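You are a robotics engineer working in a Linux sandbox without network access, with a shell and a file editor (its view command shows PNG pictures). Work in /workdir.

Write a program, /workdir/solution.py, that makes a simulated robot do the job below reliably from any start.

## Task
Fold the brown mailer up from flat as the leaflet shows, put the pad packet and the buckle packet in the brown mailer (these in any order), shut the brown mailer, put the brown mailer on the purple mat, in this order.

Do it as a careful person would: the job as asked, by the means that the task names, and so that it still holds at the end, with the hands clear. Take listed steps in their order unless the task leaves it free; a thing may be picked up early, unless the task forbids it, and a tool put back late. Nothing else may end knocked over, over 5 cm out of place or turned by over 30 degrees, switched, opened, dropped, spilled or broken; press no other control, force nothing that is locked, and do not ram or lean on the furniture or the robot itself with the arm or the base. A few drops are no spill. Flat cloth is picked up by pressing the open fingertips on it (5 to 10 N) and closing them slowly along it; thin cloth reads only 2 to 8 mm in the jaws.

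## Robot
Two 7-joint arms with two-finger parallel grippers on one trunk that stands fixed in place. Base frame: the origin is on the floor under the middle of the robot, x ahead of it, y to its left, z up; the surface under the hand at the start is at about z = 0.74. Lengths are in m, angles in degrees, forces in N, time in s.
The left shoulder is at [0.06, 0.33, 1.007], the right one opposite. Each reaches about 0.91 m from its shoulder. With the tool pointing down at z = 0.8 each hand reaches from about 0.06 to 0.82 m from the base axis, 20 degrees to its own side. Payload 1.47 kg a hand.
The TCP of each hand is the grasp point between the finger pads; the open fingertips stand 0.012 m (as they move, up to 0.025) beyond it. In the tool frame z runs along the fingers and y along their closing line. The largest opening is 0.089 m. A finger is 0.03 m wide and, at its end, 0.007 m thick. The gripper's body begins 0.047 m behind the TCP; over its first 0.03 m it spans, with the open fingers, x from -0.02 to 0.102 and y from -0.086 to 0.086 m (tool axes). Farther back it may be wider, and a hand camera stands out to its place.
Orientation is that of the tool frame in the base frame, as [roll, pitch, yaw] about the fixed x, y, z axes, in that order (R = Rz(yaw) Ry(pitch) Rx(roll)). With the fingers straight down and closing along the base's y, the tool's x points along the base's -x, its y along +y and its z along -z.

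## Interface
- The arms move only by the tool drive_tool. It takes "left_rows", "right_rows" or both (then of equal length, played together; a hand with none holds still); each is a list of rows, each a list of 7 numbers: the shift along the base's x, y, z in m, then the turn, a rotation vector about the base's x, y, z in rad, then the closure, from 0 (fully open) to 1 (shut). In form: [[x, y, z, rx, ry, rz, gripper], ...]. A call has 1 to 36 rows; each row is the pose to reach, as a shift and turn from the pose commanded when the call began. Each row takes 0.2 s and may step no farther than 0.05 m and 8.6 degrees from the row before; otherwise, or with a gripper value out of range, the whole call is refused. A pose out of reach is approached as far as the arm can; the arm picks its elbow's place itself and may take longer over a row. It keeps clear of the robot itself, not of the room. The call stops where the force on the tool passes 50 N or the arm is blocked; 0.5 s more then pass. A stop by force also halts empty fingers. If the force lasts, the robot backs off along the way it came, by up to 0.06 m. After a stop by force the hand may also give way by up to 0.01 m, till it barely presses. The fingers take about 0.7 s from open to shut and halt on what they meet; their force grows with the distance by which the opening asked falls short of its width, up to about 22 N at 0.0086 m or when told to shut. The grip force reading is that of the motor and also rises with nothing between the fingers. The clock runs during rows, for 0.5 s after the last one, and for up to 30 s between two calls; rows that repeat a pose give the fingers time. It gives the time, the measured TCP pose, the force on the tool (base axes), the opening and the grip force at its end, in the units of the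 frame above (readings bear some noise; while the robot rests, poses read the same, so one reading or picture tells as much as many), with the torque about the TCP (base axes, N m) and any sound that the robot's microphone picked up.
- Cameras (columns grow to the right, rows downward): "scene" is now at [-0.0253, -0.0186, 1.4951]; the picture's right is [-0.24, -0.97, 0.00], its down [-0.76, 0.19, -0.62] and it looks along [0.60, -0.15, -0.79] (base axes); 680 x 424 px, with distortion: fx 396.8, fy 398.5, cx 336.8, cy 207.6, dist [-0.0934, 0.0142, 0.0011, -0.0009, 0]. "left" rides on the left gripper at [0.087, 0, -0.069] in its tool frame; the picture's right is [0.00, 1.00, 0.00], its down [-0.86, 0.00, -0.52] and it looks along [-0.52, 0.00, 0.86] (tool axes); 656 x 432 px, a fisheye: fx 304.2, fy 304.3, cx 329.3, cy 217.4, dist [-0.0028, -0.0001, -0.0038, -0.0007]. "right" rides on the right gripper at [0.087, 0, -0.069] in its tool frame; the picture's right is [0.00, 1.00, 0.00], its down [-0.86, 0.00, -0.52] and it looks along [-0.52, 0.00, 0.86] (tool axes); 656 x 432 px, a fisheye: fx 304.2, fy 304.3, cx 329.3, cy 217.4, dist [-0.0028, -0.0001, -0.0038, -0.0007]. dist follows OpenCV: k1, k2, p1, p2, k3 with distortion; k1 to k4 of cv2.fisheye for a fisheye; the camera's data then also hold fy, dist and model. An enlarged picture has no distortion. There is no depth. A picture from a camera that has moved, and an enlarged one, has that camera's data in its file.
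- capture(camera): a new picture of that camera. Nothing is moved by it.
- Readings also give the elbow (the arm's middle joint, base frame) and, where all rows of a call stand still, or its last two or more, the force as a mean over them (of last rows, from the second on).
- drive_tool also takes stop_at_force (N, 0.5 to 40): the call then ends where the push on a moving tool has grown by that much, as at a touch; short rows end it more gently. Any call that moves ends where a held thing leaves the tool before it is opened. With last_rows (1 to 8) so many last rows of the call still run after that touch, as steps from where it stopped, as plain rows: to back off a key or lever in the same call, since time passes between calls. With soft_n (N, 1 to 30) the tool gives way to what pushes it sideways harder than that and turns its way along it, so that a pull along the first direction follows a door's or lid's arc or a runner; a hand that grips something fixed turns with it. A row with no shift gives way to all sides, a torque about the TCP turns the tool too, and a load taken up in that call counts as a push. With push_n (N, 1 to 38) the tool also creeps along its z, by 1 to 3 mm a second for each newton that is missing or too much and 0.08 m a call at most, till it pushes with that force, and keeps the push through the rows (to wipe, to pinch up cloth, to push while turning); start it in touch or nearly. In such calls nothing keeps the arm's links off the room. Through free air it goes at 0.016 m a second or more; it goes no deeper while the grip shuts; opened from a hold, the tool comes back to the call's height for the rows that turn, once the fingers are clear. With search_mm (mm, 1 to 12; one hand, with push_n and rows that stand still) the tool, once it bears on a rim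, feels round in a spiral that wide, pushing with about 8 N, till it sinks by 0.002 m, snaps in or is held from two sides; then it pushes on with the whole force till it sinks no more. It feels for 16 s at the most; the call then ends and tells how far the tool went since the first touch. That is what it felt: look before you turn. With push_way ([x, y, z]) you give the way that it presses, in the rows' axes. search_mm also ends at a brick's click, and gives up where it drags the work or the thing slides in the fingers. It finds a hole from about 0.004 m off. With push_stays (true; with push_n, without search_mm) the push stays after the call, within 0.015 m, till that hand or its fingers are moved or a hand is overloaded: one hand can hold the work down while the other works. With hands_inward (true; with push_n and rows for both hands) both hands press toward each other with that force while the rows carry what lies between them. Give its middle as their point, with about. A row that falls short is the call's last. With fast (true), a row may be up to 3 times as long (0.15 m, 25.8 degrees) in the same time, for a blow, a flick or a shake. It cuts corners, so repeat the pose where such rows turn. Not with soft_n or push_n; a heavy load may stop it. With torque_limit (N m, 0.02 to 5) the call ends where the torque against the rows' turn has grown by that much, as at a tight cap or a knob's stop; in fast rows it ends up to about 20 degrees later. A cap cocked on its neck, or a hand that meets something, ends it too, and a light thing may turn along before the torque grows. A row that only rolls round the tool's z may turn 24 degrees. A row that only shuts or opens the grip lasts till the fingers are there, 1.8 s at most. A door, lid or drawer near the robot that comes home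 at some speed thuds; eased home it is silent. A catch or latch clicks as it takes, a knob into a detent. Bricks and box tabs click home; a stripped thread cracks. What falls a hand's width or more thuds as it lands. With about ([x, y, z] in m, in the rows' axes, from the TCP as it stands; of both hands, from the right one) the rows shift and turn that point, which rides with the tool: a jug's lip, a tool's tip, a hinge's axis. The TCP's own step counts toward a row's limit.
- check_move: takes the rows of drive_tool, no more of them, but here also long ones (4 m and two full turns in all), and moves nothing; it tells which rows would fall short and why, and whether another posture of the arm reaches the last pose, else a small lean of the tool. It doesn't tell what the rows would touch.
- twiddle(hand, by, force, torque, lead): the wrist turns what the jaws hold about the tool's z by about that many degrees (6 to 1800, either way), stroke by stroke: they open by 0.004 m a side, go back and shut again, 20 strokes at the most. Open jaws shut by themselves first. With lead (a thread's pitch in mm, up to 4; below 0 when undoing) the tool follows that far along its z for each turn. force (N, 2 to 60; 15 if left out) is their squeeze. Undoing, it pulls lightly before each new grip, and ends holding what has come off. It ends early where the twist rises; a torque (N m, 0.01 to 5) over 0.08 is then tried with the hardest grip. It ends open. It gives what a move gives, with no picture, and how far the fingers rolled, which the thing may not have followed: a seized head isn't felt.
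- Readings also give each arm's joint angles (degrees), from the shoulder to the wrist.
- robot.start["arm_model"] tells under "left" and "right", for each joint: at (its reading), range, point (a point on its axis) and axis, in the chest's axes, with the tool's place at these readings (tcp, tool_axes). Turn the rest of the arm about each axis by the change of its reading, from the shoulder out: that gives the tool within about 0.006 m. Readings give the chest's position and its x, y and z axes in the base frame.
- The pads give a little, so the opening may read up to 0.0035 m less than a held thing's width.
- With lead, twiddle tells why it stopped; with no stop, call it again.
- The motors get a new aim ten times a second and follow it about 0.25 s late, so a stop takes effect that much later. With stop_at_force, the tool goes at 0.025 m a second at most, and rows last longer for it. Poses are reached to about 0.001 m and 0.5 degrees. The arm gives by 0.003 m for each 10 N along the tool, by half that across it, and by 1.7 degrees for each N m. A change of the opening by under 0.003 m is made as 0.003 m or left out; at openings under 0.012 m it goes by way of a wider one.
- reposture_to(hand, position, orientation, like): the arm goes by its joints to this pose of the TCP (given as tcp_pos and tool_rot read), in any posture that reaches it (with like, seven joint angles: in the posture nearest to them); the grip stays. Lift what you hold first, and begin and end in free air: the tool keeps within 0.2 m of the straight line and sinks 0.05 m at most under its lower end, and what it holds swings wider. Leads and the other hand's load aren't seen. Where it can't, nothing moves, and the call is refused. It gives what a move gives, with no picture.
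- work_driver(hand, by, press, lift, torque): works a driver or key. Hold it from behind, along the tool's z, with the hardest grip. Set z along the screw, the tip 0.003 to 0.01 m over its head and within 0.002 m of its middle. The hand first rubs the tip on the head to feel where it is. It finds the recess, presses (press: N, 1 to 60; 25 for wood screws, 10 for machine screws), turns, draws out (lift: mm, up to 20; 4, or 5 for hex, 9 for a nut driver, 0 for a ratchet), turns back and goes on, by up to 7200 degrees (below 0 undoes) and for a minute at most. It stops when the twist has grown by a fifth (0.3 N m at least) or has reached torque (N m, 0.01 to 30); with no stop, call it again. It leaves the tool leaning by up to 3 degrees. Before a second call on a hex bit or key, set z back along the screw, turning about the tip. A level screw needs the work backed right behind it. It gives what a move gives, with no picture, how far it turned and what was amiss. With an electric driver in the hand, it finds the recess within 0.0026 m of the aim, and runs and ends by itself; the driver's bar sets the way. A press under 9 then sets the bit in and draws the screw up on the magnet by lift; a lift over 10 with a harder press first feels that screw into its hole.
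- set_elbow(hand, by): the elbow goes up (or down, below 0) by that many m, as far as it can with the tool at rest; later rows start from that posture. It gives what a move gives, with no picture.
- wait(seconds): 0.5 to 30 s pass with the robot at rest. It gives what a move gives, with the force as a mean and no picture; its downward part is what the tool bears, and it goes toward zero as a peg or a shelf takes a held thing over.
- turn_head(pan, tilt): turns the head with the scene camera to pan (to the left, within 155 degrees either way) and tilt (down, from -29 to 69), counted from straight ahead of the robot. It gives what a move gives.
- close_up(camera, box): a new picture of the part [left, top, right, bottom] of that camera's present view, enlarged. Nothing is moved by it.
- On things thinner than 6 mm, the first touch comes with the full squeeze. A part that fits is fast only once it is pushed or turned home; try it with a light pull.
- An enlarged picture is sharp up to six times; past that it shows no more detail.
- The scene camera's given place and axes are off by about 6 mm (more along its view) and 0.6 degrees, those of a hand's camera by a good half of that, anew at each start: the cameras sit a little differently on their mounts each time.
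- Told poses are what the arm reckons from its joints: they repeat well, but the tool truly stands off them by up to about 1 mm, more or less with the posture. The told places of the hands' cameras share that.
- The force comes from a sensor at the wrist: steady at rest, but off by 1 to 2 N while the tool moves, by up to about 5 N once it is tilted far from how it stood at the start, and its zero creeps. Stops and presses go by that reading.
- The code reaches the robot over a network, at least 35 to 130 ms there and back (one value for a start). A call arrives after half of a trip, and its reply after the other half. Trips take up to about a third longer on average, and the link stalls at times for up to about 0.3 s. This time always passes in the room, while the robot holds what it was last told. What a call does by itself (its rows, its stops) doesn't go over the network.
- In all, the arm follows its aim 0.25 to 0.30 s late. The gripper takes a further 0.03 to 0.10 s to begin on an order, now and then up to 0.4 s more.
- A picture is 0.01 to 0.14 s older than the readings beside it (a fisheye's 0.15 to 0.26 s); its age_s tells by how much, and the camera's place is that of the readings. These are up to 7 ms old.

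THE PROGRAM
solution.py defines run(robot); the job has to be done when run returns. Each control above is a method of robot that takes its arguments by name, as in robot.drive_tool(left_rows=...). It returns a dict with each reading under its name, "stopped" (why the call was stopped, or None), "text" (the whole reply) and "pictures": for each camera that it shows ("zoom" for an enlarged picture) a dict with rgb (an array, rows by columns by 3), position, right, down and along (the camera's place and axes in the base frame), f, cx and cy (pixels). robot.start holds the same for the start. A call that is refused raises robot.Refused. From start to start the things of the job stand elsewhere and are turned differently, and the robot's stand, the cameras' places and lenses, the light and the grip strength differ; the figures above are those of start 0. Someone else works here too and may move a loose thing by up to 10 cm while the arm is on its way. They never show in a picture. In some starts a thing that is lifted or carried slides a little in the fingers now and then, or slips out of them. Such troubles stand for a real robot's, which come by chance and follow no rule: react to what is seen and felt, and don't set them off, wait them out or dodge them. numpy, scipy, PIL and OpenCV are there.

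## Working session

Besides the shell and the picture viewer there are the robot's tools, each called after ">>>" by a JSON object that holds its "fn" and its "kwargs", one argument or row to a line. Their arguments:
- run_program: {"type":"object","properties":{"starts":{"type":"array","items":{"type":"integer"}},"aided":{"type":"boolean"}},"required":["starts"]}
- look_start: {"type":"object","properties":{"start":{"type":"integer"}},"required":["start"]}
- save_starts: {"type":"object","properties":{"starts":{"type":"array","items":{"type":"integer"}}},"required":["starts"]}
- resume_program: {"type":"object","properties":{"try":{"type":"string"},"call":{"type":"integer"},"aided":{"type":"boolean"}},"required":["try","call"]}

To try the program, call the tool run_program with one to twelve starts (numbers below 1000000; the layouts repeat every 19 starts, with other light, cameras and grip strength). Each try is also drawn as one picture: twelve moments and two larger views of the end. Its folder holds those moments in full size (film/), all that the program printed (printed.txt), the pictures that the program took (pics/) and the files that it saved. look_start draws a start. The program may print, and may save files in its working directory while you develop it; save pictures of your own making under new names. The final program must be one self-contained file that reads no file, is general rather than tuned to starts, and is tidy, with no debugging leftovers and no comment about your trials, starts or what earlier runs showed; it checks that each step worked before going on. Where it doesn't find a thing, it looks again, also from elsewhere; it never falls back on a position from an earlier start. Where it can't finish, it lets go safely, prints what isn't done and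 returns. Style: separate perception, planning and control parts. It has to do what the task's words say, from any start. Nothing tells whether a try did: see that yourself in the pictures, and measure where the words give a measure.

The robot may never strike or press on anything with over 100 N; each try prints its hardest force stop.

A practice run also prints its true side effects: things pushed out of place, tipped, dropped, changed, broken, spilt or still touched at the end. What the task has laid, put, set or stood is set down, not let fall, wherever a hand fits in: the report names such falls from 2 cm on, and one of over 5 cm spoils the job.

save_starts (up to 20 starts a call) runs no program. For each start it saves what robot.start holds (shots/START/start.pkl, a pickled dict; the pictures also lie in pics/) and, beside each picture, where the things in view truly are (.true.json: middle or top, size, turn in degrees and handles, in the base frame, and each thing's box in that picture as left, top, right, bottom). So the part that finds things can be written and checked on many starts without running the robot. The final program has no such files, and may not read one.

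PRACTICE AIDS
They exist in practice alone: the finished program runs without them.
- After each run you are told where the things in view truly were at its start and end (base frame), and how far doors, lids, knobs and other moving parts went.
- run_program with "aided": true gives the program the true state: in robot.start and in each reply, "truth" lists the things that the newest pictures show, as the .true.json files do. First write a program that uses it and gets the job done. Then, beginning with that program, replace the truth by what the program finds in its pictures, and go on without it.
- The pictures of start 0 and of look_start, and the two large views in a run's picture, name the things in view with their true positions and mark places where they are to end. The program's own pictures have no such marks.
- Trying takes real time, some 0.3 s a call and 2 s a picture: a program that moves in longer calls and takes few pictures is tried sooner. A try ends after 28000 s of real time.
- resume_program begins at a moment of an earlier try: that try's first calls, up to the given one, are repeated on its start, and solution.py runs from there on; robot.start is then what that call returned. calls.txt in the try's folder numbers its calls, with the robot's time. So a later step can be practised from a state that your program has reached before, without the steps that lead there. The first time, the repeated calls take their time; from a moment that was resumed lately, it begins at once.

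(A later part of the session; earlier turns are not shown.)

```bash
cd /workdir && ls && wc -l src/*.py && cat mk && cat dev/wrap.py
```

```text
__pycache__
dev
dump.py
ed
geo.py
last.sh
log.sh
mk
mv.sh
ortho.py
pics
runs
shots
solution.py
src
start0
sub.py
sum.sh
tile.py
  155 src/a_geometry.py
  496 src/b_perception.py
  535 src/c_planning.py
  213 src/d_control.py
  518 src/e_job.py
 1917 total
#!/bin/bash
# mk final | mk "cfg python" [run step]
cd /workdir; cat src/[a-e]_*.py > solution.py
if [ "$1" != final ]; then cat dev/wrap.py >> solution.py; [ -f dev/hook.py ] && cat dev/hook.py >> solution.py; echo "CFG.update($1)" >> solution.py
 if [ -n "$2" ]; then l=$(grep "'what': '[a-z ]*$3" runs/$2*/states.txt | head -1); echo "CFG.update(resume=$l)" >> solution.py; base=$(cat runs/$2*/base 2>/dev/null || echo 0); echo "resume at call $(( $(echo "$l" | sed "s/{'n': \([0-9]*\).*/\1/") + base ))"; fi
fi; python3 -m py_compile solution.py


# ---------------- dev wrapper ----------------
import pickle as _pk, time as _t, traceback as _tb, sys as _sys
CFG=dict(stop=None,verbose=1,resume=None,tries=4,truth=False,hook=None)
def log(*a):
    with open('log.txt','a') as f: print(*a,file=f)
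TN={'front wall':'front','back wall':'back','lid':'lid','tuck flap':'tuck'}
for _w in ('left','right'):
    TN.update({f'{_w} outer wall':f'{_w} wall',f'{_w} wall top':f'{_w} crest',f'{_w} inner wall':f'{_w} liner',f'{_w} lid wing':f'{_w} wing',f'{_w} front ear':f'{_w} front ear',f'{_w} back ear':f'{_w} back ear'})
def short(n): return ''.join(w[0] for w in n.split()).upper()+('g' if 'wing' in n else '') if ' ' in n else n[:4]
def v3(v): return ','.join('%.1f'%a for a in v)
def tplace(t):
    p=to_bench(t.get('centre',t.get('top'))); return Place(p[0],p[1],wrap(t['yaw']+90))
def true_mailer(T):
    if 'brown mailer' not in T: return None
    c=tplace(T['brown mailer']); folds={v:T['brown mailer '+k]['now'] for k,v in TN.items() if 'brown mailer '+k in T}
    ax=[T['brown mailer '+k]['axis'] for k in ('front wall','back wall','left outer wall','right outer wall','lid','tuck flap') if 'brown mailer '+k in T]
    yaw=c.yaw+np.mean([0]+[wrap(azimuth(a)-c.yaw,90) for a in ax])
    piv={'front wall':(0,-51.5,0),'back wall':(0,51.5,0),'left outer wall':(-88.2,0,0),'right outer wall':(88.2,0,0)}
    o=np.mean([c.origin]+[to_bench(T['brown mailer '+k]['pivot'])-turn(Z,yaw)@v for k,v in piv.items() if 'brown mailer '+k in T],0)
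    return Mailer(Place(o[0],o[1],yaw),folds)
class Spy:
    def __init__(s,r): s.r=r; s.n=0; s.start=r.start; s.Refused=r.Refused; s.T={t['name']:t for t in r.start.get('truth') or []}; s.all=dict(s.T); s.seen={}; s.time=0; s.job=None
    def __getattr__(s,name):
        def f(**k):
            r=getattr(s.r,name)(**k); s.n+=1; s.time=r.get('time',s.time)
            if r.get('truth'): s.T={t['name']:t for t in r['truth']}; s.all.update(s.T)
            ex=[l[:170] for l in r['text'].split('\n') if not l.startswith(('left_','right_','chest','head','truth','time','right j','left j','stops so'))]
            if name in('drive_tool','reposture_to','wait'):
                o=''; m=true_mailer(s.T)
                if m:
                    ch={n:a for n,a in m.folds.items() if abs(a-s.seen.get(n,0))>1.5}; s.seen.update(ch)
                    o=' '.join('%s=%.0f'%(short(n),a) for n,a in ch.items())
                    if not m.place.near(s.seen.get('P',BENCH),1.5,.7): s.seen['P']=m.place; o+=' box '+v3(m.place)
                    if s.T['brown mailer']['tilt']>1: o+=' tilt %d'%s.T['brown mailer']['tilt']
                for n in ('pad packet','buckle packet','purple mat'):
                    if n in s.T and not tplace(s.T[n]).near(s.seen.get(n,BENCH),2,3): s.seen[n]=tplace(s.T[n]); o+=' %s %s z%.0f t%s'%(n[:3],v3(s.seen[n]),to_bench(s.T[n].get('centre',s.T[n].get('top')))[2],s.T[n].get('tilt'))
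                hs=[h for h in HAND.values() if h+'_rows' in k or k.get('hand')==h]
                fr=_sys._getframe(1); names=[]
                while fr:
                    if fr.f_code.co_name not in('move','follow','<lambda>','run','attempt','f','<module>','both'): names.append(fr.f_code.co_name)
                    if fr.f_code.co_name=='attempt': break
                    fr=fr.f_back
                with open('moves.txt','a') as fo: print('#%d'%s.n,'<'.join(names[:2]),' '.join('%s %s g%.1f F%s J%s'%(h[0],v3(s.job.arms.frame.inward(to_bench(r[h+'_tcp_pos'])+fingertip_length(r[h+'_finger_gap']*1000)*(BENCH_AXES.T@Rotation.from_euler('xyz',r[h+'_tool_rot'],degrees=True).as_matrix()[:,2]))),r[h+'_finger_gap']*1000,v3(np.array(r[h+'_ft_force'])@BENCH_AXES),','.join('%.0f'%a for a in r[h+'_joint angles'])) for h in hs),'|',o,file=fo)
                if ex and not (names[0]=='lift' and 'left the tool' in ex[0]): log('  #%d'%s.n,names[:2],ex)
            return r
        return f
def run(robot):
    spy=Spy(robot); job=Job(spy); spy.job=job; E=job.eyes; t0=_t.time()
    def dump(tag,**k): _pk.dump(dict(place=tuple(E.mailer.place),folds=E.mailer.folds,mounts=E.mounts,T=spy.T,all=spy.all,step=job.steps[0][0],**k),open('%03d_%s.pkl'%(spy.n,tag),'wb'))
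    def after(name,fn):
        old=getattr(E,name)
        def f(*a,**k): r=old(*a,**k); fn(r,*a); return r
        setattr(E,name,f)
    def err(tag):
        m=true_mailer(spy.T); p=E.mailer.place
        log('  #%d %s'%(spy.n,tag),'err '+v3((p.x-m.place.x,p.y-m.place.y,wrap(p.yaw-m.place.yaw))) if m else v3(p))
    after('view',lambda v,*a:dump(v.camera,pic=v.picture)); after('zoom',lambda v,*a:dump('zoom',pic=v.picture))
    after('find_mailer',lambda r,*a:err('find %s'%(r and v3(r)))); after('calibrate',lambda r,*a:err('calib %s'%r))
    after('read_lid',lambda r,*a:log('  #%d lid'%spy.n,r,true_mailer(spy.all) and true_mailer(spy.all).folds['lid']))
    oldtrack=E.track
    def track(*a):
        r=oldtrack(*a); err(('track' if r else 'TRACK FAIL')+' %.3f'%E.evidence.misfit(E.mailer)); return r
    E.track=track
    oldread=E.read
    def read(options,*a):
        c=oldread(options,*a); m=true_mailer(spy.all)
        log('  #%d read'%spy.n,c,{short(n):round(m.folds.get(n,999)) for n in options[c]} if m else list(options[c])[0])
        if CFG['truth']:
            c=min(options,key=lambda k:sum(abs(a-m.folds.get(n,a))*(.1 if 'ear' in n else 1) for n,a in options[k].items())+1e-3*(k!=c)); E.assume(options[c])
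        return c
    E.read=read
    oldfit=fit_packet
    def fitp(view,name,*a,**k):
        p,c=oldfit(view,name,*a,**k); t=spy.T.get(name+' packet'); t=t and tplace(t)
        log('  #%d packet %s %s %.2f'%(spy.n,name,view.camera,c),'err '+v3((p.x-t.x,p.y-t.y,wrap(p.yaw-t.yaw,180))) if t else v3(p)); return p,c
    globals()['fit_packet']=fitp
    oldinit=Hitch.__init__
    def hinit(s,*a): oldinit(s,*a); log('  #%d HITCH'%spy.n,*a)
    Hitch.__init__=hinit
    try:
        if CFG['resume']:
            R=CFG['resume']; E.mailer=Mailer(Place(*R['place']),R['folds']); E.mounts={k:np.array(v) for k,v in R['mounts'].items()}; job.route=E.mailer.place.outward(BLANK_CENTRE)[None]
            job.arms.frame=E.mailer.place; job.arms.aims={s:Pose(a,np.array(b),g) for s,(a,b,g) in R['aims'].items()}
            job.holds={k:globals()[v] for k,v in R.get('holds',[R['holder']] if R.get('holder') else [])}; job.steps=job.steps[[w for w,_ in job.steps].index(R['what']):]; E.survey(); job.shapes=R.get('shapes',job.shapes); job.tray_place=Place(*R.get('tray',(0,456,0)))
        if CFG['hook']: CFG['hook'](job,spy)
        while job.steps:
            what,step=job.steps[0]
            with open('states.txt','a') as f: print(repr(dict(n=spy.n,what=what,shapes=job.shapes,tray=[float(v) for v in job.tray_place or (0,456,0)],place=[float(v) for v in E.mailer.place],folds={k:float(v) for k,v in E.mailer.folds.items()},mounts={k:v.tolist() for k,v in E.mounts.items()},aims={s:(p.tip.tolist(),p.axes.tolist(),p.gap) for s,p in job.arms.aims.items()},holds=[(sd,[k for k,v in globals().items() if v is h][0]) for sd,h in job.holds.items()])),file=f)
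            if what==CFG['stop']: break
            log('#%d t=%.0f real=%.0f %s'%(spy.n,spy.time,_t.time()-t0,what))
            job.attempt(step,CFG['tries']); job.steps.pop(0)
        log('#%d t=%.0f real=%.0f END'%(spy.n,spy.time,_t.time()-t0))
    except GiveUp as e: log('GIVEUP',e)
    except Exception: log(' | '.join(l.strip()[-110:] for l in _tb.format_exc().split('\n')[3:] if l.strip().startswith('File') or not l.startswith(' ')))
```

```bash
cd /workdir && cat src/a_geometry.py src/b_perception.py
```

```text
"""Fold a roll-end mailer, pack two packets in it, shut it and put it on the purple mat.

The file has five parts: geometry, perception, planning, control and the job.
Lengths are in mm, angles in degrees, forces in N. The bench frame has x to the robot's right,
y ahead and z up from the table. The mailer's frame has its origin under the middle of its
floor and y toward its lid. A side is -1 for left and +1 for right.
"""
import re
from collections import namedtuple
from contextlib import suppress

import cv2
import numpy as np
from scipy import ndimage
from scipy.optimize import least_squares
from scipy.spatial.transform import Rotation

# ================================================================================================
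# Geometry
# ================================================================================================

X, Y, Z = np.eye(3)
LEFT, RIGHT = -1, 1
HAND = {LEFT: "left", RIGHT: "right"}
BENCH_AXES = np.array([[0.0, 1, 0], [-1, 0, 0], [0, 0, 1]])
BENCH_ORIGIN = np.array([0, 0, 0.74])


def cosd(angle):
    return np.cos(np.radians(angle))


def sind(angle):
    return np.sin(np.radians(angle))


def wrap(angle, period=360):
    return (angle + period / 2) % period - period / 2


def azimuth(vector):
    return np.degrees(np.arctan2(vector[1], vector[0]))


def heading(angle):
    return np.array([cosd(angle), sind(angle), 0])


def unit(vector):
    return vector / np.linalg.norm(vector, axis=-1, keepdims=True)


def turn(axis, angle):
    """Rotation matrix about a unit axis."""
    return cv2.Rodrigues(np.radians(angle) * np.asarray(axis, float))[0]


def turn_between(start, end):
    """Rotation vector, in radians, from one orientation to another."""
    return Rotation.from_matrix(end @ start.T).as_rotvec()


def to_bench(point):
    return BENCH_AXES.T @ (np.asarray(point) - BENCH_ORIGIN) * 1000


def to_base(point):
    return BENCH_ORIGIN + BENCH_AXES @ point / 1000


class Place(namedtuple("Place", "x y yaw")):
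    """Where a thing stands on the bench, and the frame that goes with it."""

    @property
    def origin(self):
        return np.array([self.x, self.y, 0])

    @property
    def axes(self):
        return turn(Z, self.yaw)

    def outward(self, points):
        """Own coordinates to bench coordinates."""
        return np.asarray(points) @ self.axes.T + self.origin

    def inward(self, points):
        """Bench coordinates to own coordinates."""
        return (np.asarray(points) - self.origin) @ self.axes

    def near(self, other, distance, angle):
        return (np.linalg.norm(self.origin - other.origin) < distance
                and abs(wrap(self.yaw - other.yaw)) < angle)


BENCH = Place(0, 0, 0)

HALF_CARD = 1.5
Panel = namedtuple("Panel", "parent hinge outward outline")


def die_cut():
    """The panels of the flat blank. Each hangs on its parent by a crease through `hinge`."""
    def both_halves(half):
        return half + [(-x, y) for x, y in reversed(half)]

    panels = {
        "floor": Panel(None, None, None, both_halves([(88.2, -51.5), (88.2, 51.5)])),
        "front": Panel("floor", (0, -51.5), -Y, both_halves(
            [(4, -98.5), (9, -102), (11, -108.5), (85, -108.5), (85, -51.5)])),
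        "back": Panel("floor", (0, 51.5), Y, both_halves([(85, 51.5), (85, 108.3)])),
        "lid": Panel("back", (0, 108.3), Y, both_halves([(77, 108.3), (77, 208.1)])),
        "tuck": Panel("lid", (0, 208.1), Y, both_halves(
            [(72.5, 208.1), (72.5, 240), (70, 250), (62.5, 257.5), (52.5, 260)])),
    }
    right_half = {
        "front ear": ("front", [(84.9, -55), (132, -55), (132, -92), (108, -106.3),
                                (84.9, -106.5)]),
        "back ear": ("back", [(84.9, 55), (132, 55), (132, 92), (108, 106.3), (84.9, 106.5)]),
        "wall": ("floor", [(88.2, -53), (145.3, -53), (145.3, 53), (88.2, 53)]),
        "crest": ("{} wall", [(145.3, -49.5), (152, -49.5), (152, 49.5), (145.3, 49.5)]),
        "liner": ("{} crest", [(152, -49.3), (207.5, -46), (207.5, 46), (152, 49.3)]),
        "wing": ("lid", [(77, 111.5), (87, 113), (96, 118), (106, 127), (116, 140), (125, 154),
                         (125, 186), (77, 203)]),
    }
    for side, word in HAND.items():
        for name, (parent, outline) in right_half.items():
            outline = [(side * x, y) for x, y in outline]
            panels[f"{word} {name}"] = Panel(parent.format(word), outline[0], side * X, outline)
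    return panels


PANELS = die_cut()
BLANK_CENTRE, BLANK_RADIUS = np.array([0, 42.5, 0]), 226
MAT_SIZE, MAT_HEIGHT = (220, 170), 2
PACKET_SIZE = {"pad": (75, 48, 17), "buckle": (60, 40, 16)}


class Mailer(namedtuple("Mailer", "place folds")):
    """The mailer's place and the angles of its creases, by panel name."""

    def folded(self, folds):
        return Mailer(self.place, {**self.folds, **folds})

    def transforms(self):
        """For each panel, the rotation and shift that take the flat blank to the bench."""
        frames = {"floor": (self.place.axes, self.place.origin)}
        for name, panel in PANELS.items():
            if panel.parent:
                fold = turn((panel.outward[1], -panel.outward[0], 0), self.folds.get(name, 0))
                hinge = np.array([*panel.hinge, HALF_CARD])
                axes, shift = frames[panel.parent]
                frames[name] = axes @ fold, axes @ (hinge - fold @ hinge) + shift
        return tuple(np.array(part) for part in zip(*frames.values()))


# ================================================================================================
# Perception
# ================================================================================================

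CARD_WARMTH = 0.77  # log(red / blue) of the card less that of the table
CLEAR_EDGES = 0.55
MOUNT_SPREAD = {"scene": (6, 6, 10, 0.6, 0.6, 0.6), "left": (4, 4, 5, 0.4, 0.4, 0.4),
                "right": (4, 4, 5, 0.4, 0.4, 0.4)}


def tints(rgb):
    """Warmth and greenness of an image: log ratios that light and shade leave alone."""
    red, green, blue = np.moveaxis(np.log(rgb.astype(np.float32) + 4), -1, 0)
    return red - blue, green - (red + blue) / 2


def packet_colours(warmth, green):
    """Where each packet's colour shows, given tints less those of the table."""
    return {"pad": (warmth < -0.35) & (green < 0.2), "buckle": (green > 0.15) & (warmth > -0.1)}


def sample(image, pixels, outside=0.0):
    return ndimage.map_coordinates(image, [pixels[..., 1], pixels[..., 0]], order=1, cval=outside)


def disc(radius):
    return cv2.getStructuringElement(cv2.MORPH_ELLIPSE, (2 * radius + 1,) * 2)


def blobs(mask):
    """Connected parts of a mask, largest first."""
    labels, count = ndimage.label(mask)
    areas = np.bincount(labels.ravel(), minlength=count + 1)[1:]
    return [labels == index + 1 for index in np.argsort(-areas)[:20]]


class View:
    """A picture with its camera. `mount` corrects the camera's told place and axes."""

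    def __init__(self, picture, camera, mount):
        self.picture, self.camera, self.rgb = picture, camera, picture["rgb"]
        self.told_eye = to_bench(picture["position"])
        self.told_axes = np.array([picture[k] for k in ("right", "down", "along")]) @ BENCH_AXES
        self.warmth, self.green = tints(cv2.GaussianBlur(self.rgb.astype(np.float32), (0, 0), 0.7))
        self.remount(mount)

    def remount(self, mount):
        self.eye = self.told_eye + mount[:3] @ self.told_axes
        self.axes = turn(mount[3:], 1) @ self.told_axes

    def project(self, points):
        lens = self.picture
        x, y, z = np.moveaxis((points - self.eye) @ self.axes.T, -1, 0)
        if lens.get("model") == "fisheye":
            radius = np.hypot(x, y) + 1e-9
            angle = np.minimum(np.arctan2(radius, z), 1.5)
            scale = angle * np.polyval([*lens["dist"][::-1], 1], angle ** 2) / radius
            u, v = x * scale, y * scale
        else:
            u, v = x / np.maximum(z, 1), y / np.maximum(z, 1)
            if lens.get("dist") is not None:
                k1, k2, p1, p2, k3 = lens["dist"]
                r2 = u * u + v * v
                scale = np.polyval([k3, k2, k1, 1], r2)
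                u, v = (u * scale + 2 * p1 * u * v + p2 * (r2 + 2 * u * u),
                        v * scale + 2 * p2 * u * v + p1 * (r2 + 2 * v * v))
        return np.stack([lens["f"] * u + lens["cx"],
                         lens.get("fy", lens["f"]) * v + lens["cy"]], -1)

    def onto_table(self, points):
        """Where the lines of sight through the points meet the table."""
        rays = points - self.eye
        return self.eye - rays * self.eye[2] / rays[..., 2:]

    def colours_at(self, points):
        pixels = self.project(points).astype(np.float32)
        return cv2.remap(self.rgb.astype(np.float32), pixels, None, cv2.INTER_LINEAR)


class CardModel:
    """Points along the panels' edges, and the means to draw and to see through the card."""

    def __init__(self, spacing=5):
        self.outlines = [np.array(panel.outline, float) for panel in PANELS.values()]
        self.labels = np.full((600, 600), -1, np.int16)
        for index, outline in enumerate(self.outlines):
            cv2.fillPoly(self.labels, [np.int32(np.round(outline + 300))], index)
        rows = []
        for index, outline in enumerate(self.outlines):
            sense = np.sign(cv2.contourArea(np.float32(outline), oriented=True))
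            for start, end in zip(outline, np.roll(outline, -1, axis=0)):
                count = max(1, round(np.linalg.norm(end - start) / spacing))
                along = unit(end - start)
                for share in (np.arange(count) + 0.5) / count:
                    rows.append([index, *(start + share * (end - start)), HALF_CARD, *along, 0,
                                 sense * along[1], -sense * along[0], 0])
        rows = np.array(rows)
        self.panel = rows[:, 0].astype(int)
        self.point, self.along, self.outward = rows[:, 1:4], rows[:, 4:7], rows[:, 7:]
        names = list(PANELS)
        parent = np.array([names.index(p.parent) if p.parent else -2 for p in PANELS.values()])
        beside = self.label_at(self.point + 2 * self.outward)
        self.is_cut = (beside < 0) | ((parent[self.panel] != beside)
                                      & (parent[beside] != self.panel))

    def label_at(self, points):
        cells = np.clip(np.round(points[..., :2] + 300), 0, 599).astype(int)
        return self.labels[cells[..., 1], cells[..., 0]]

    def edges(self, mailer):
        """Edge points on the bench with their tangents, outward ways and panel normals."""
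        axes, shift = (part[self.panel] for part in mailer.transforms())
        point, along, outward = (np.einsum("nij,nj->ni", axes, vectors)
                                 for vectors in (self.point, self.along, self.outward))
        return point + shift, along, outward, axes[:, :, 2]

    def silhouette(self, mailer, project, shape):
        mask = np.zeros(shape, np.uint8)
        for outline, axes, shift in zip(self.outlines, *mailer.transforms()):
            flat = np.c_[outline, np.zeros(len(outline))]
            faces = project(np.array([flat, flat + 2 * HALF_CARD * Z]) @ axes.T + shift)
            faces = np.int32(np.round(faces * 16))
            following = np.roll(faces, -1, axis=1)
            rims = np.stack([faces[0], following[0], following[1], faces[1]], 1)
            for polygon in (*faces, *rims):
                cv2.fillPoly(mask, [polygon], 1, shift=4)
        return mask

    def hidden(self, mailer, points, eye):
        """Which points have some panel between themselves and the eye."""
        covered = np.zeros(len(points), bool)
        for index, (axes, shift) in enumerate(zip(*mailer.transforms())):
            start, ray = (points - shift) @ axes, unit(eye - points) @ axes
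            reach = (HALF_CARD - start[:, 2]) / (ray[:, 2] + 1e-9)
            covered |= (reach > 1) & (self.label_at(start + reach[:, None] * ray) == index)
        return covered


CARD = CardModel()


class Plan:
    """The bench seen from above, sorted by colour into table, card, mat and other things."""

    CELL, LOW, HIGH = 2, np.array([-760, 120]), np.array([760, 1100])

    def __init__(self, view):
        self.view = view
        x, y = np.meshgrid(*(np.arange(a, b, self.CELL) for a, b in zip(self.LOW, self.HIGH)))
        self.points = np.stack([x, y, np.zeros_like(x)], -1).astype(float)
        rgb = cv2.GaussianBlur(view.colours_at(self.points), (0, 0), 1)
        self.light = rgb.mean(-1)
        lit = self.light > 20
        warmth, green = tints(rgb)
        middle = (abs(x) < 450) & (abs(y - 580) < 200) & lit
        bluest = middle & (warmth < np.percentile(warmth[middle], 40))
        self.warmth, self.green = (tint - np.median(tint[bluest]) for tint in (warmth, green))
        self.bare = lit & (abs(self.warmth + 0.05) < 0.25) & (abs(self.green) < 0.1)
        parts = blobs(ndimage.binary_opening(self.bare, disc(3)))
        top = np.any([part for part in parts if (part & middle).sum() > 0.05 * middle.sum()], 0)
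        self.corners = np.percentile(self.points[top][:, :2], (0.5, 99.5), axis=0)
        self.table = ((self.points[..., :2] > self.corners[0] + 6)
                      & (self.points[..., :2] < self.corners[1] - 6)).all(-1)
        self.card = self.table & (self.warmth > CARD_WARMTH - 0.2) & (abs(self.green) < 0.15)
        self.pale = self.table & ~self.card & (self.warmth > 0.15) & (abs(self.green) < 0.1)
        self.leaflet = self._leaflet()

    def centre_of(self, mask):
        return self.points[mask].mean(0)

    def mat(self):
        """The purple mat's place, or None."""
        purple = self.table & (self.green < -0.18) & (abs(self.warmth - 0.33) < 0.25)
        for blob in blobs(ndimage.binary_opening(ndimage.binary_closing(purple, disc(4))))[:2]:
            centre, size, yaw = cv2.minAreaRect(np.float32(self.points[blob][:, :2]))
            if size[0] < size[1]:
                size, yaw = size[::-1], yaw + 90
            if np.abs(np.subtract(size, MAT_SIZE)).max() < 20:
                return Place(*centre, wrap(yaw, 180))
        return None

    def free_depth(self, left, right):
        """How far ahead the table is clear of the leaflet's stand, between two values of x."""
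        x, y, _ = self.points[self.leaflet].T
        return y[(x > left) & (x < right)].min(initial=self.corners[1, 1])

    def _leaflet(self):
        """The large pale thing that stands at the back of the table."""
        back = self.points[..., 1] > self.corners[1, 1] - 40
        mask = np.zeros_like(back)
        for blob in blobs(ndimage.binary_opening(self.pale, disc(4))):
            if blob.sum() * self.CELL ** 2 > 8000 and (blob & back).any():
                mask |= blob
        return ndimage.binary_fill_holes(mask)

    def packets(self):
        """Rough centres of the packets in sight, by name. Glare can turn a packet's top white."""
        colours = packet_colours(self.warmth, self.green)
        ground = cv2.medianBlur(np.uint8(self.light), 91)
        white = self.pale & (self.light > 1.3 * ground)
        marks = self.table & (colours["pad"] | colours["buckle"] | white)
        marks &= ~ndimage.binary_dilation(self.leaflet, disc(5))
        patches = [blob for blob in blobs(ndimage.binary_closing(marks, disc(5)))
                   if 900 < blob.sum() * self.CELL ** 2 < 9000]
        found = {}
        for name, colour in colours.items():
            counts = [(patch & colour).sum() for patch in patches]
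            if max(counts, default=0) > 12:
                found[name] = self.centre_of(patches.pop(np.argmax(counts)))
        for name, patch in zip([name for name in colours if name not in found], patches):
            found[name] = self.centre_of(patch)
        return found

    def mailer(self, guess, yaws):
        """The mailer, folded as guessed, wherever and however turned its outline fits best."""
        gain = np.float32(self.card) - self.bare
        reach, best = 150, (-np.inf, None)
        for yaw in yaws:
            trial = Mailer(guess.place._replace(yaw=yaw), guess.folds)
            mask = CARD.silhouette(
                trial, lambda p: (self.view.onto_table(p) - guess.place.origin)[..., :2]
                / self.CELL + reach, (2 * reach + 1,) * 2)
            template = 2 * np.float32(mask) - cv2.dilate(mask, disc(10))
            score = cv2.filter2D(gain, -1, template, borderType=cv2.BORDER_CONSTANT)
            if score.max() > best[0]:
                x, y, _ = self.points.reshape(-1, 3)[score.argmax()]
                best = score.max(), Mailer(Place(x, y, yaw), guess.folds)
        return best[1]


def match_outline(view, mailer, reach):
    """Pair points of the expected silhouette with card-to-table edges within `reach` pixels.

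    Gives the edge points' numbers, the face of the card that each is on, the edges' normals and
    pixels, and how many points were looked for.
    """
    fine = 3
    height, width = view.warmth.shape
    mask = CARD.silhouette(mailer, lambda p: view.project(p) * fine, (height * fine, width * fine))
    point, along, _, normal = CARD.edges(mailer)
    middle = view.project(point)
    tangent = unit(view.project(point + along) - middle + 1e-9)
    lift = view.project(point + HALF_CARD * normal) - middle
    number = np.tile(np.arange(len(point)), 2)
    tangent = np.r_[tangent, -tangent]
    across = tangent[:, ::-1] * (1, -1)
    face = np.sign((lift[number] * across).sum(1))
    pixel = middle[number] + face[:, None] * lift[number]
    probes = sample(mask, (pixel + np.reshape([-4, 1.2, 5], (3, 1, 1)) * across) * fine)
    keep = (probes[0] == 1) & (probes[1:] == 0).all(0)
    keep &= ((pixel > reach + 6) & (pixel < np.array([width, height]) - reach - 6)).all(1)
    number, face, pixel, across, tangent = (a[keep] for a in (number, face, pixel, across, tangent))

    offsets = np.arange(-reach - 5, reach + 6)
    lines = pixel[:, None] + offsets[:, None] * across[:, None]
    profile = np.mean([sample(view.warmth, lines + k * tangent[:, None]) for k in (-2, 0, 2)], 0)
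    fall = -ndimage.gaussian_filter1d(profile, 1, order=1)
    rows, peak = np.arange(len(pixel)), fall[:, 5:-5].argmax(1) + 5
    before, top, after = (fall[rows, peak + k] for k in (-1, 0, 1))
    shift = offsets[peak] + (after - before) / np.maximum(2 * (2 * top - before - after), 1e-6)
    step = np.mean([profile[rows, peak - k] - profile[rows, peak + k] for k in (3, 4, 5)], 0)
    found = (step > 0.75 * CARD_WARMTH) & (top >= np.maximum(before, after))
    pixel = pixel + shift[:, None] * across
    return (number[found], face[found], across[found], pixel[found]), len(found)


def outline_errors(view, edges, match):
    point, _, _, normal = edges
    number, face, across, pixel = match
    on_face = point[number] + HALF_CARD * face[:, None] * normal[number]
    return ((view.project(on_face) - pixel) * across).sum(1)


def fit_mailer(views, guess, slack, mounts=None, reaches=(12, 6, 3)):
    """Fit the mailer's place and folds to its silhouette in the views.

    `slack` tells how far each crease may stray from the guess. Camera `mounts`, if given, are
    fitted too and updated. Gives the mailer and the share of its outline that was seen.
    """
    names, cameras = list(slack), list(mounts or ())
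    prior = np.r_[guess.place, [guess.folds.get(n, 0) for n in names], np.zeros(6 * len(cameras))]
    spread = np.concatenate([(20, 20, 10), list(slack.values()), *map(MOUNT_SPREAD.get, cameras)])
    first_mount = 3 + len(names)
    values = np.concatenate([prior[:first_mount], *(mounts[camera] for camera in cameras)])

    def unpack(values):
        for camera, mount in zip(cameras, values[first_mount:].reshape(-1, 6)):
            mounts[camera] = mount.copy()
        for view in views if cameras else ():
            view.remount(mounts[view.camera])
        return Mailer(Place(*values[:3]), {**guess.folds, **dict(zip(names, values[3:]))})

    def errors(values):
        edges = CARD.edges(unpack(values))
        return np.concatenate([outline_errors(v, edges, m) for v, m in zip(views, matches)])

    def costs(values, tolerance):
        ratio = errors(values) / tolerance
        return np.r_[0.6 * tolerance * np.sign(ratio) * np.sqrt(np.log1p(ratio ** 2)),
                     (values - prior) / spread]

    for reach in reaches:
        mailer = unpack(values)
        matches, sought = zip(*(match_outline(view, mailer, reach) for view in views))
        values = least_squares(costs, values, args=(reach / 3,), x_scale=spread, max_nfev=8).x
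    seen = np.sum(np.abs(errors(values)) < 1.5) / max(sum(sought), 1)
    return unpack(values), seen


def fit_packet(view, name, near, reach=30):
    """Fit the edges of a packet that lies level near a point. Gives its place and their clarity."""
    length, width, height = PACKET_SIZE[name]
    half = reach + length // 2 + height + 4
    u, v = np.meshgrid(*[np.arange(-half, half + 1.0)] * 2)
    patch = np.stack([u, v, np.full_like(u, height)], -1)

    def best_at(yaw):
        frame = Place(near[0], near[1], yaw)
        eye = frame.inward(view.eye)
        image = cv2.GaussianBlur(np.log(view.colours_at(frame.outward(patch)) + 10), (0, 0), 1)
        lines = []
        for axis, apart, run in ((0, width, length), (1, length, width)):
            slope = ndimage.uniform_filter1d(np.gradient(image, axis=axis), 5, axis=1 - axis)
            edge = np.tanh(np.linalg.norm(slope, axis=-1) / 0.12)
            line = ndimage.uniform_filter1d(edge, run - 2, axis=1 - axis)
            for way in (1, -1):
                flank = max(0, (way * eye[1 - axis] - apart / 2) * height / eye[2])
                lines += [np.roll(line, -round(way * (apart / 2 + extra) + 0.1), axis)
                          for extra in (0, flank)]
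        score = np.prod(lines, 0).clip(0) ** (1 / len(lines)) * (np.hypot(u, v) <= reach)
        x, y, _ = frame.outward(patch.reshape(-1, 3)[score.argmax()])
        return score.max(), Place(x, y, wrap(yaw, 180))

    rough = max(map(best_at, range(0, 180, 5)))[1]
    score, place = max(best_at(rough.yaw + change) for change in range(-3, 4))
    return place, score


class Evidence:
    """Weighs shapes of the mailer against a view, by its silhouette and its dark cut edges."""

    def __init__(self, view, mailer, leaflet=()):
        self.view = view
        inside = self._silhouette(mailer)
        around = (cv2.dilate(inside, disc(45)) > inside) & (view.rgb.max(-1) > 70)
        table = around & (view.warmth <= np.median(view.warmth[around]))
        warmth, green = (tint - np.median(tint[table]) for tint in (view.warmth, view.green))
        self.colours = {name: ndimage.binary_opening(mask, disc(2))
                        for name, mask in packet_colours(warmth, green).items()}
        self.card = warmth > CARD_WARMTH - 0.15
        self.bare = (warmth < 0.15) & ~ndimage.binary_dilation(self.colours["pad"], disc(8))
        light = cv2.GaussianBlur(np.log(view.rgb.astype(np.float32).mean(-1) + 4), (0, 0), 0.7)
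        self.paper = (self._hull(leaflet) > 0) & (warmth < CARD_WARMTH - 0.25)
        self.paper &= light > np.median(light[table])
        dark = cv2.morphologyEx(light, cv2.MORPH_BLACKHAT, disc(4))
        self.dashes = cv2.GaussianBlur(np.minimum(dark, 0.5), (0, 0), 1.5)

    def _silhouette(self, mailer):
        return CARD.silhouette(mailer, self.view.project, self.view.warmth.shape)

    def _hull(self, points):
        mask = np.zeros(self.view.warmth.shape, np.uint8)
        if len(points):
            cv2.fillConvexPoly(mask, cv2.convexHull(np.int32(self.view.project(points))), 1)
        return mask

    def misfit(self, mailer):
        """The share of the silhouette that shows table, or that card spills over."""
        inside = self._silhouette(mailer)
        around = cv2.dilate(inside, disc(15)) > inside
        return (self.bare[inside > 0].sum() + self.card[around].sum()) / max(inside.sum(), 1)

    def score(self, mailer):
        inside = self._silhouette(mailer) > 0
        point, along, outward, _ = CARD.edges(mailer)
        facing = CARD.is_cut & ((outward * unit(self.view.eye - point)).sum(1) > 0.3)
        facing[facing] = ~CARD.hidden(mailer, (point + 2 * outward)[facing], self.view.eye)
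        dashes = np.mean([sample(self.dashes, self.view.project((point + k * along)[facing]))
                          for k in (-1.7, 0, 1.7)], 0)
        covered = int(self.card[inside].sum()) - int((self.bare | self.paper)[inside].sum())
        return covered / 400 + (dashes - 0.08).sum()

    def holds(self, mailer, name):
        """Whether a packet shows in the tray's opening, and next to none of it on the rim."""
        opening = self._hull(mailer.place.outward([(x, y, 58) for x, y in PANELS["floor"].outline]))
        inside, beside = (self.colours[name][part].sum()
                          for part in (opening > 0, cv2.dilate(opening, disc(12)) > opening))
        return inside > max(0.005 * opening.sum(), 10 * beside)


class Eyes:
    """Takes the pictures and keeps track of the mailer and of the cameras' true mounts."""

    HEAD_POSES = ((0, 52), (20, 58), (-20, 58), (0, 44))

    def __init__(self, robot):
        self.robot = robot
        self.mounts = {camera: np.zeros(6) for camera in MOUNT_SPREAD}
        self.mailer = Mailer(Place(0, 500, 0), {})
        self.plan = self.evidence = None

    def view(self, camera):
        picture = self.robot.capture(camera=camera)["pictures"][camera]
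        return View(picture, camera, self.mounts[camera])

    def zoom(self, points, margin=45):
        """An enlarged scene view of the points."""
        scene = self.plan.view
        pixels = scene.project(np.concatenate([points + margin * way for way in (X, -X, Y, -Y)]))
        size = np.array(scene.rgb.shape[1::-1])
        half = size / 2 * min(1, (np.ptp(pixels, axis=0) / size).max())
        middle = np.clip((pixels.min(0) + pixels.max(0)) / 2, half, size - half)
        box = np.r_[middle - half, middle + half].round().astype(int).tolist()
        picture = self.robot.close_up(camera="scene", box=box)["pictures"]["zoom"]
        return View(picture, "scene", self.mounts["scene"])

    def survey(self):
        self.plan = Plan(self.view("scene"))
        return self.plan

    def search(self, finder):
        """Apply a finder to the bench's plan, turning the head until it gives something."""
        found = finder(self.survey())
        if found is None:
            for pan, tilt in self.HEAD_POSES[1:]:
                self.robot.turn_head(pan=pan, tilt=tilt)
                found = finder(self.survey())
                if found is not None:
                    break
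            self.face_bench()
            self.survey()
        return found

    def face_bench(self):
        pan, tilt = self.HEAD_POSES[0]
        self.robot.turn_head(pan=pan, tilt=tilt)

    def _slack(self):
        return {name: 1 if abs(angle) < 5 else 15 if "ear" in name else 4
                for name, angle in self.mailer.folds.items()}

    def find_mailer(self, plan):
        """Look for the mailer all over the bench. Gives its place, or None.

        Once its lid is down it looks the same from behind, so it is then taken not to have turned.
        """
        most = 78 if self.mailer.folds.get("lid", 0) > 20 else 180
        rough = plan.mailer(self.mailer, wrap(self.mailer.place.yaw + np.arange(-most, most, 6)))
        rough = plan.mailer(rough, rough.place.yaw + np.arange(-8, 9, 2))
        fitted, _ = fit_mailer([plan.view], rough, self._slack(), reaches=(5, 3))
        if Evidence(plan.view, fitted).misfit(fitted) > 0.3:
            return None
        self.mailer = Mailer(fitted.place, self.mailer.folds)
        return fitted.place

    def inspect(self):
        """Take a close look at where the mailer is thought to be."""
        corners = [(x, y, 0) for x in (-170, 170) for y in (-80, 150)]
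        points = np.r_[CARD.edges(self.mailer)[0], self.mailer.place.outward(corners)]
        self.evidence = Evidence(self.zoom(points), self.mailer, self.plan.points[self.plan.leaflet])

    def track(self):
        """Refine the mailer's place from the last close look. Tells whether it was there."""
        fitted, seen = fit_mailer([self.evidence.view], self.mailer, self._slack())
        if seen < 0.2 or self.evidence.misfit(fitted) > 0.12:
            return False
        self.mailer = Mailer(fitted.place, self.mailer.folds)
        return True

    def assume(self, folds):
        self.mailer = self.mailer.folded(folds)

    def read(self, options):
        """Choose among named sets of folds by the last close look."""
        choice = max(options, key=lambda key: self.evidence.score(self.mailer.folded(options[key])))
        self.assume(options[choice])
        return choice

    def read_fold(self, name, low, high, step):
        return self.read({angle: {name: angle} for angle in range(low, high + 1, step)})

    def read_lid(self, camera):
        """The angles of the lid and its tuck flap, from the mailer's outline in a side view."""
        look = Evidence(self.view(camera), self.mailer)
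        options = [{"lid": lid, "tuck": tuck} for tuck in (88, 40) for lid in range(90, 20, -3)]
        self.assume(min(options, key=lambda folds: look.misfit(self.mailer.folded(folds))))
        return self.mailer.folds["lid"], self.mailer.folds["tuck"]

    def calibrate(self, hand_views):
        """Find how the cameras truly sit, from their views of the flat blank."""
        self.inspect()
        self.mailer, seen = fit_mailer([self.evidence.view, *hand_views], self.mailer, {},
                                       self.mounts, reaches=(30, 16, 8, 4, 3))
        return seen > 0.4
```

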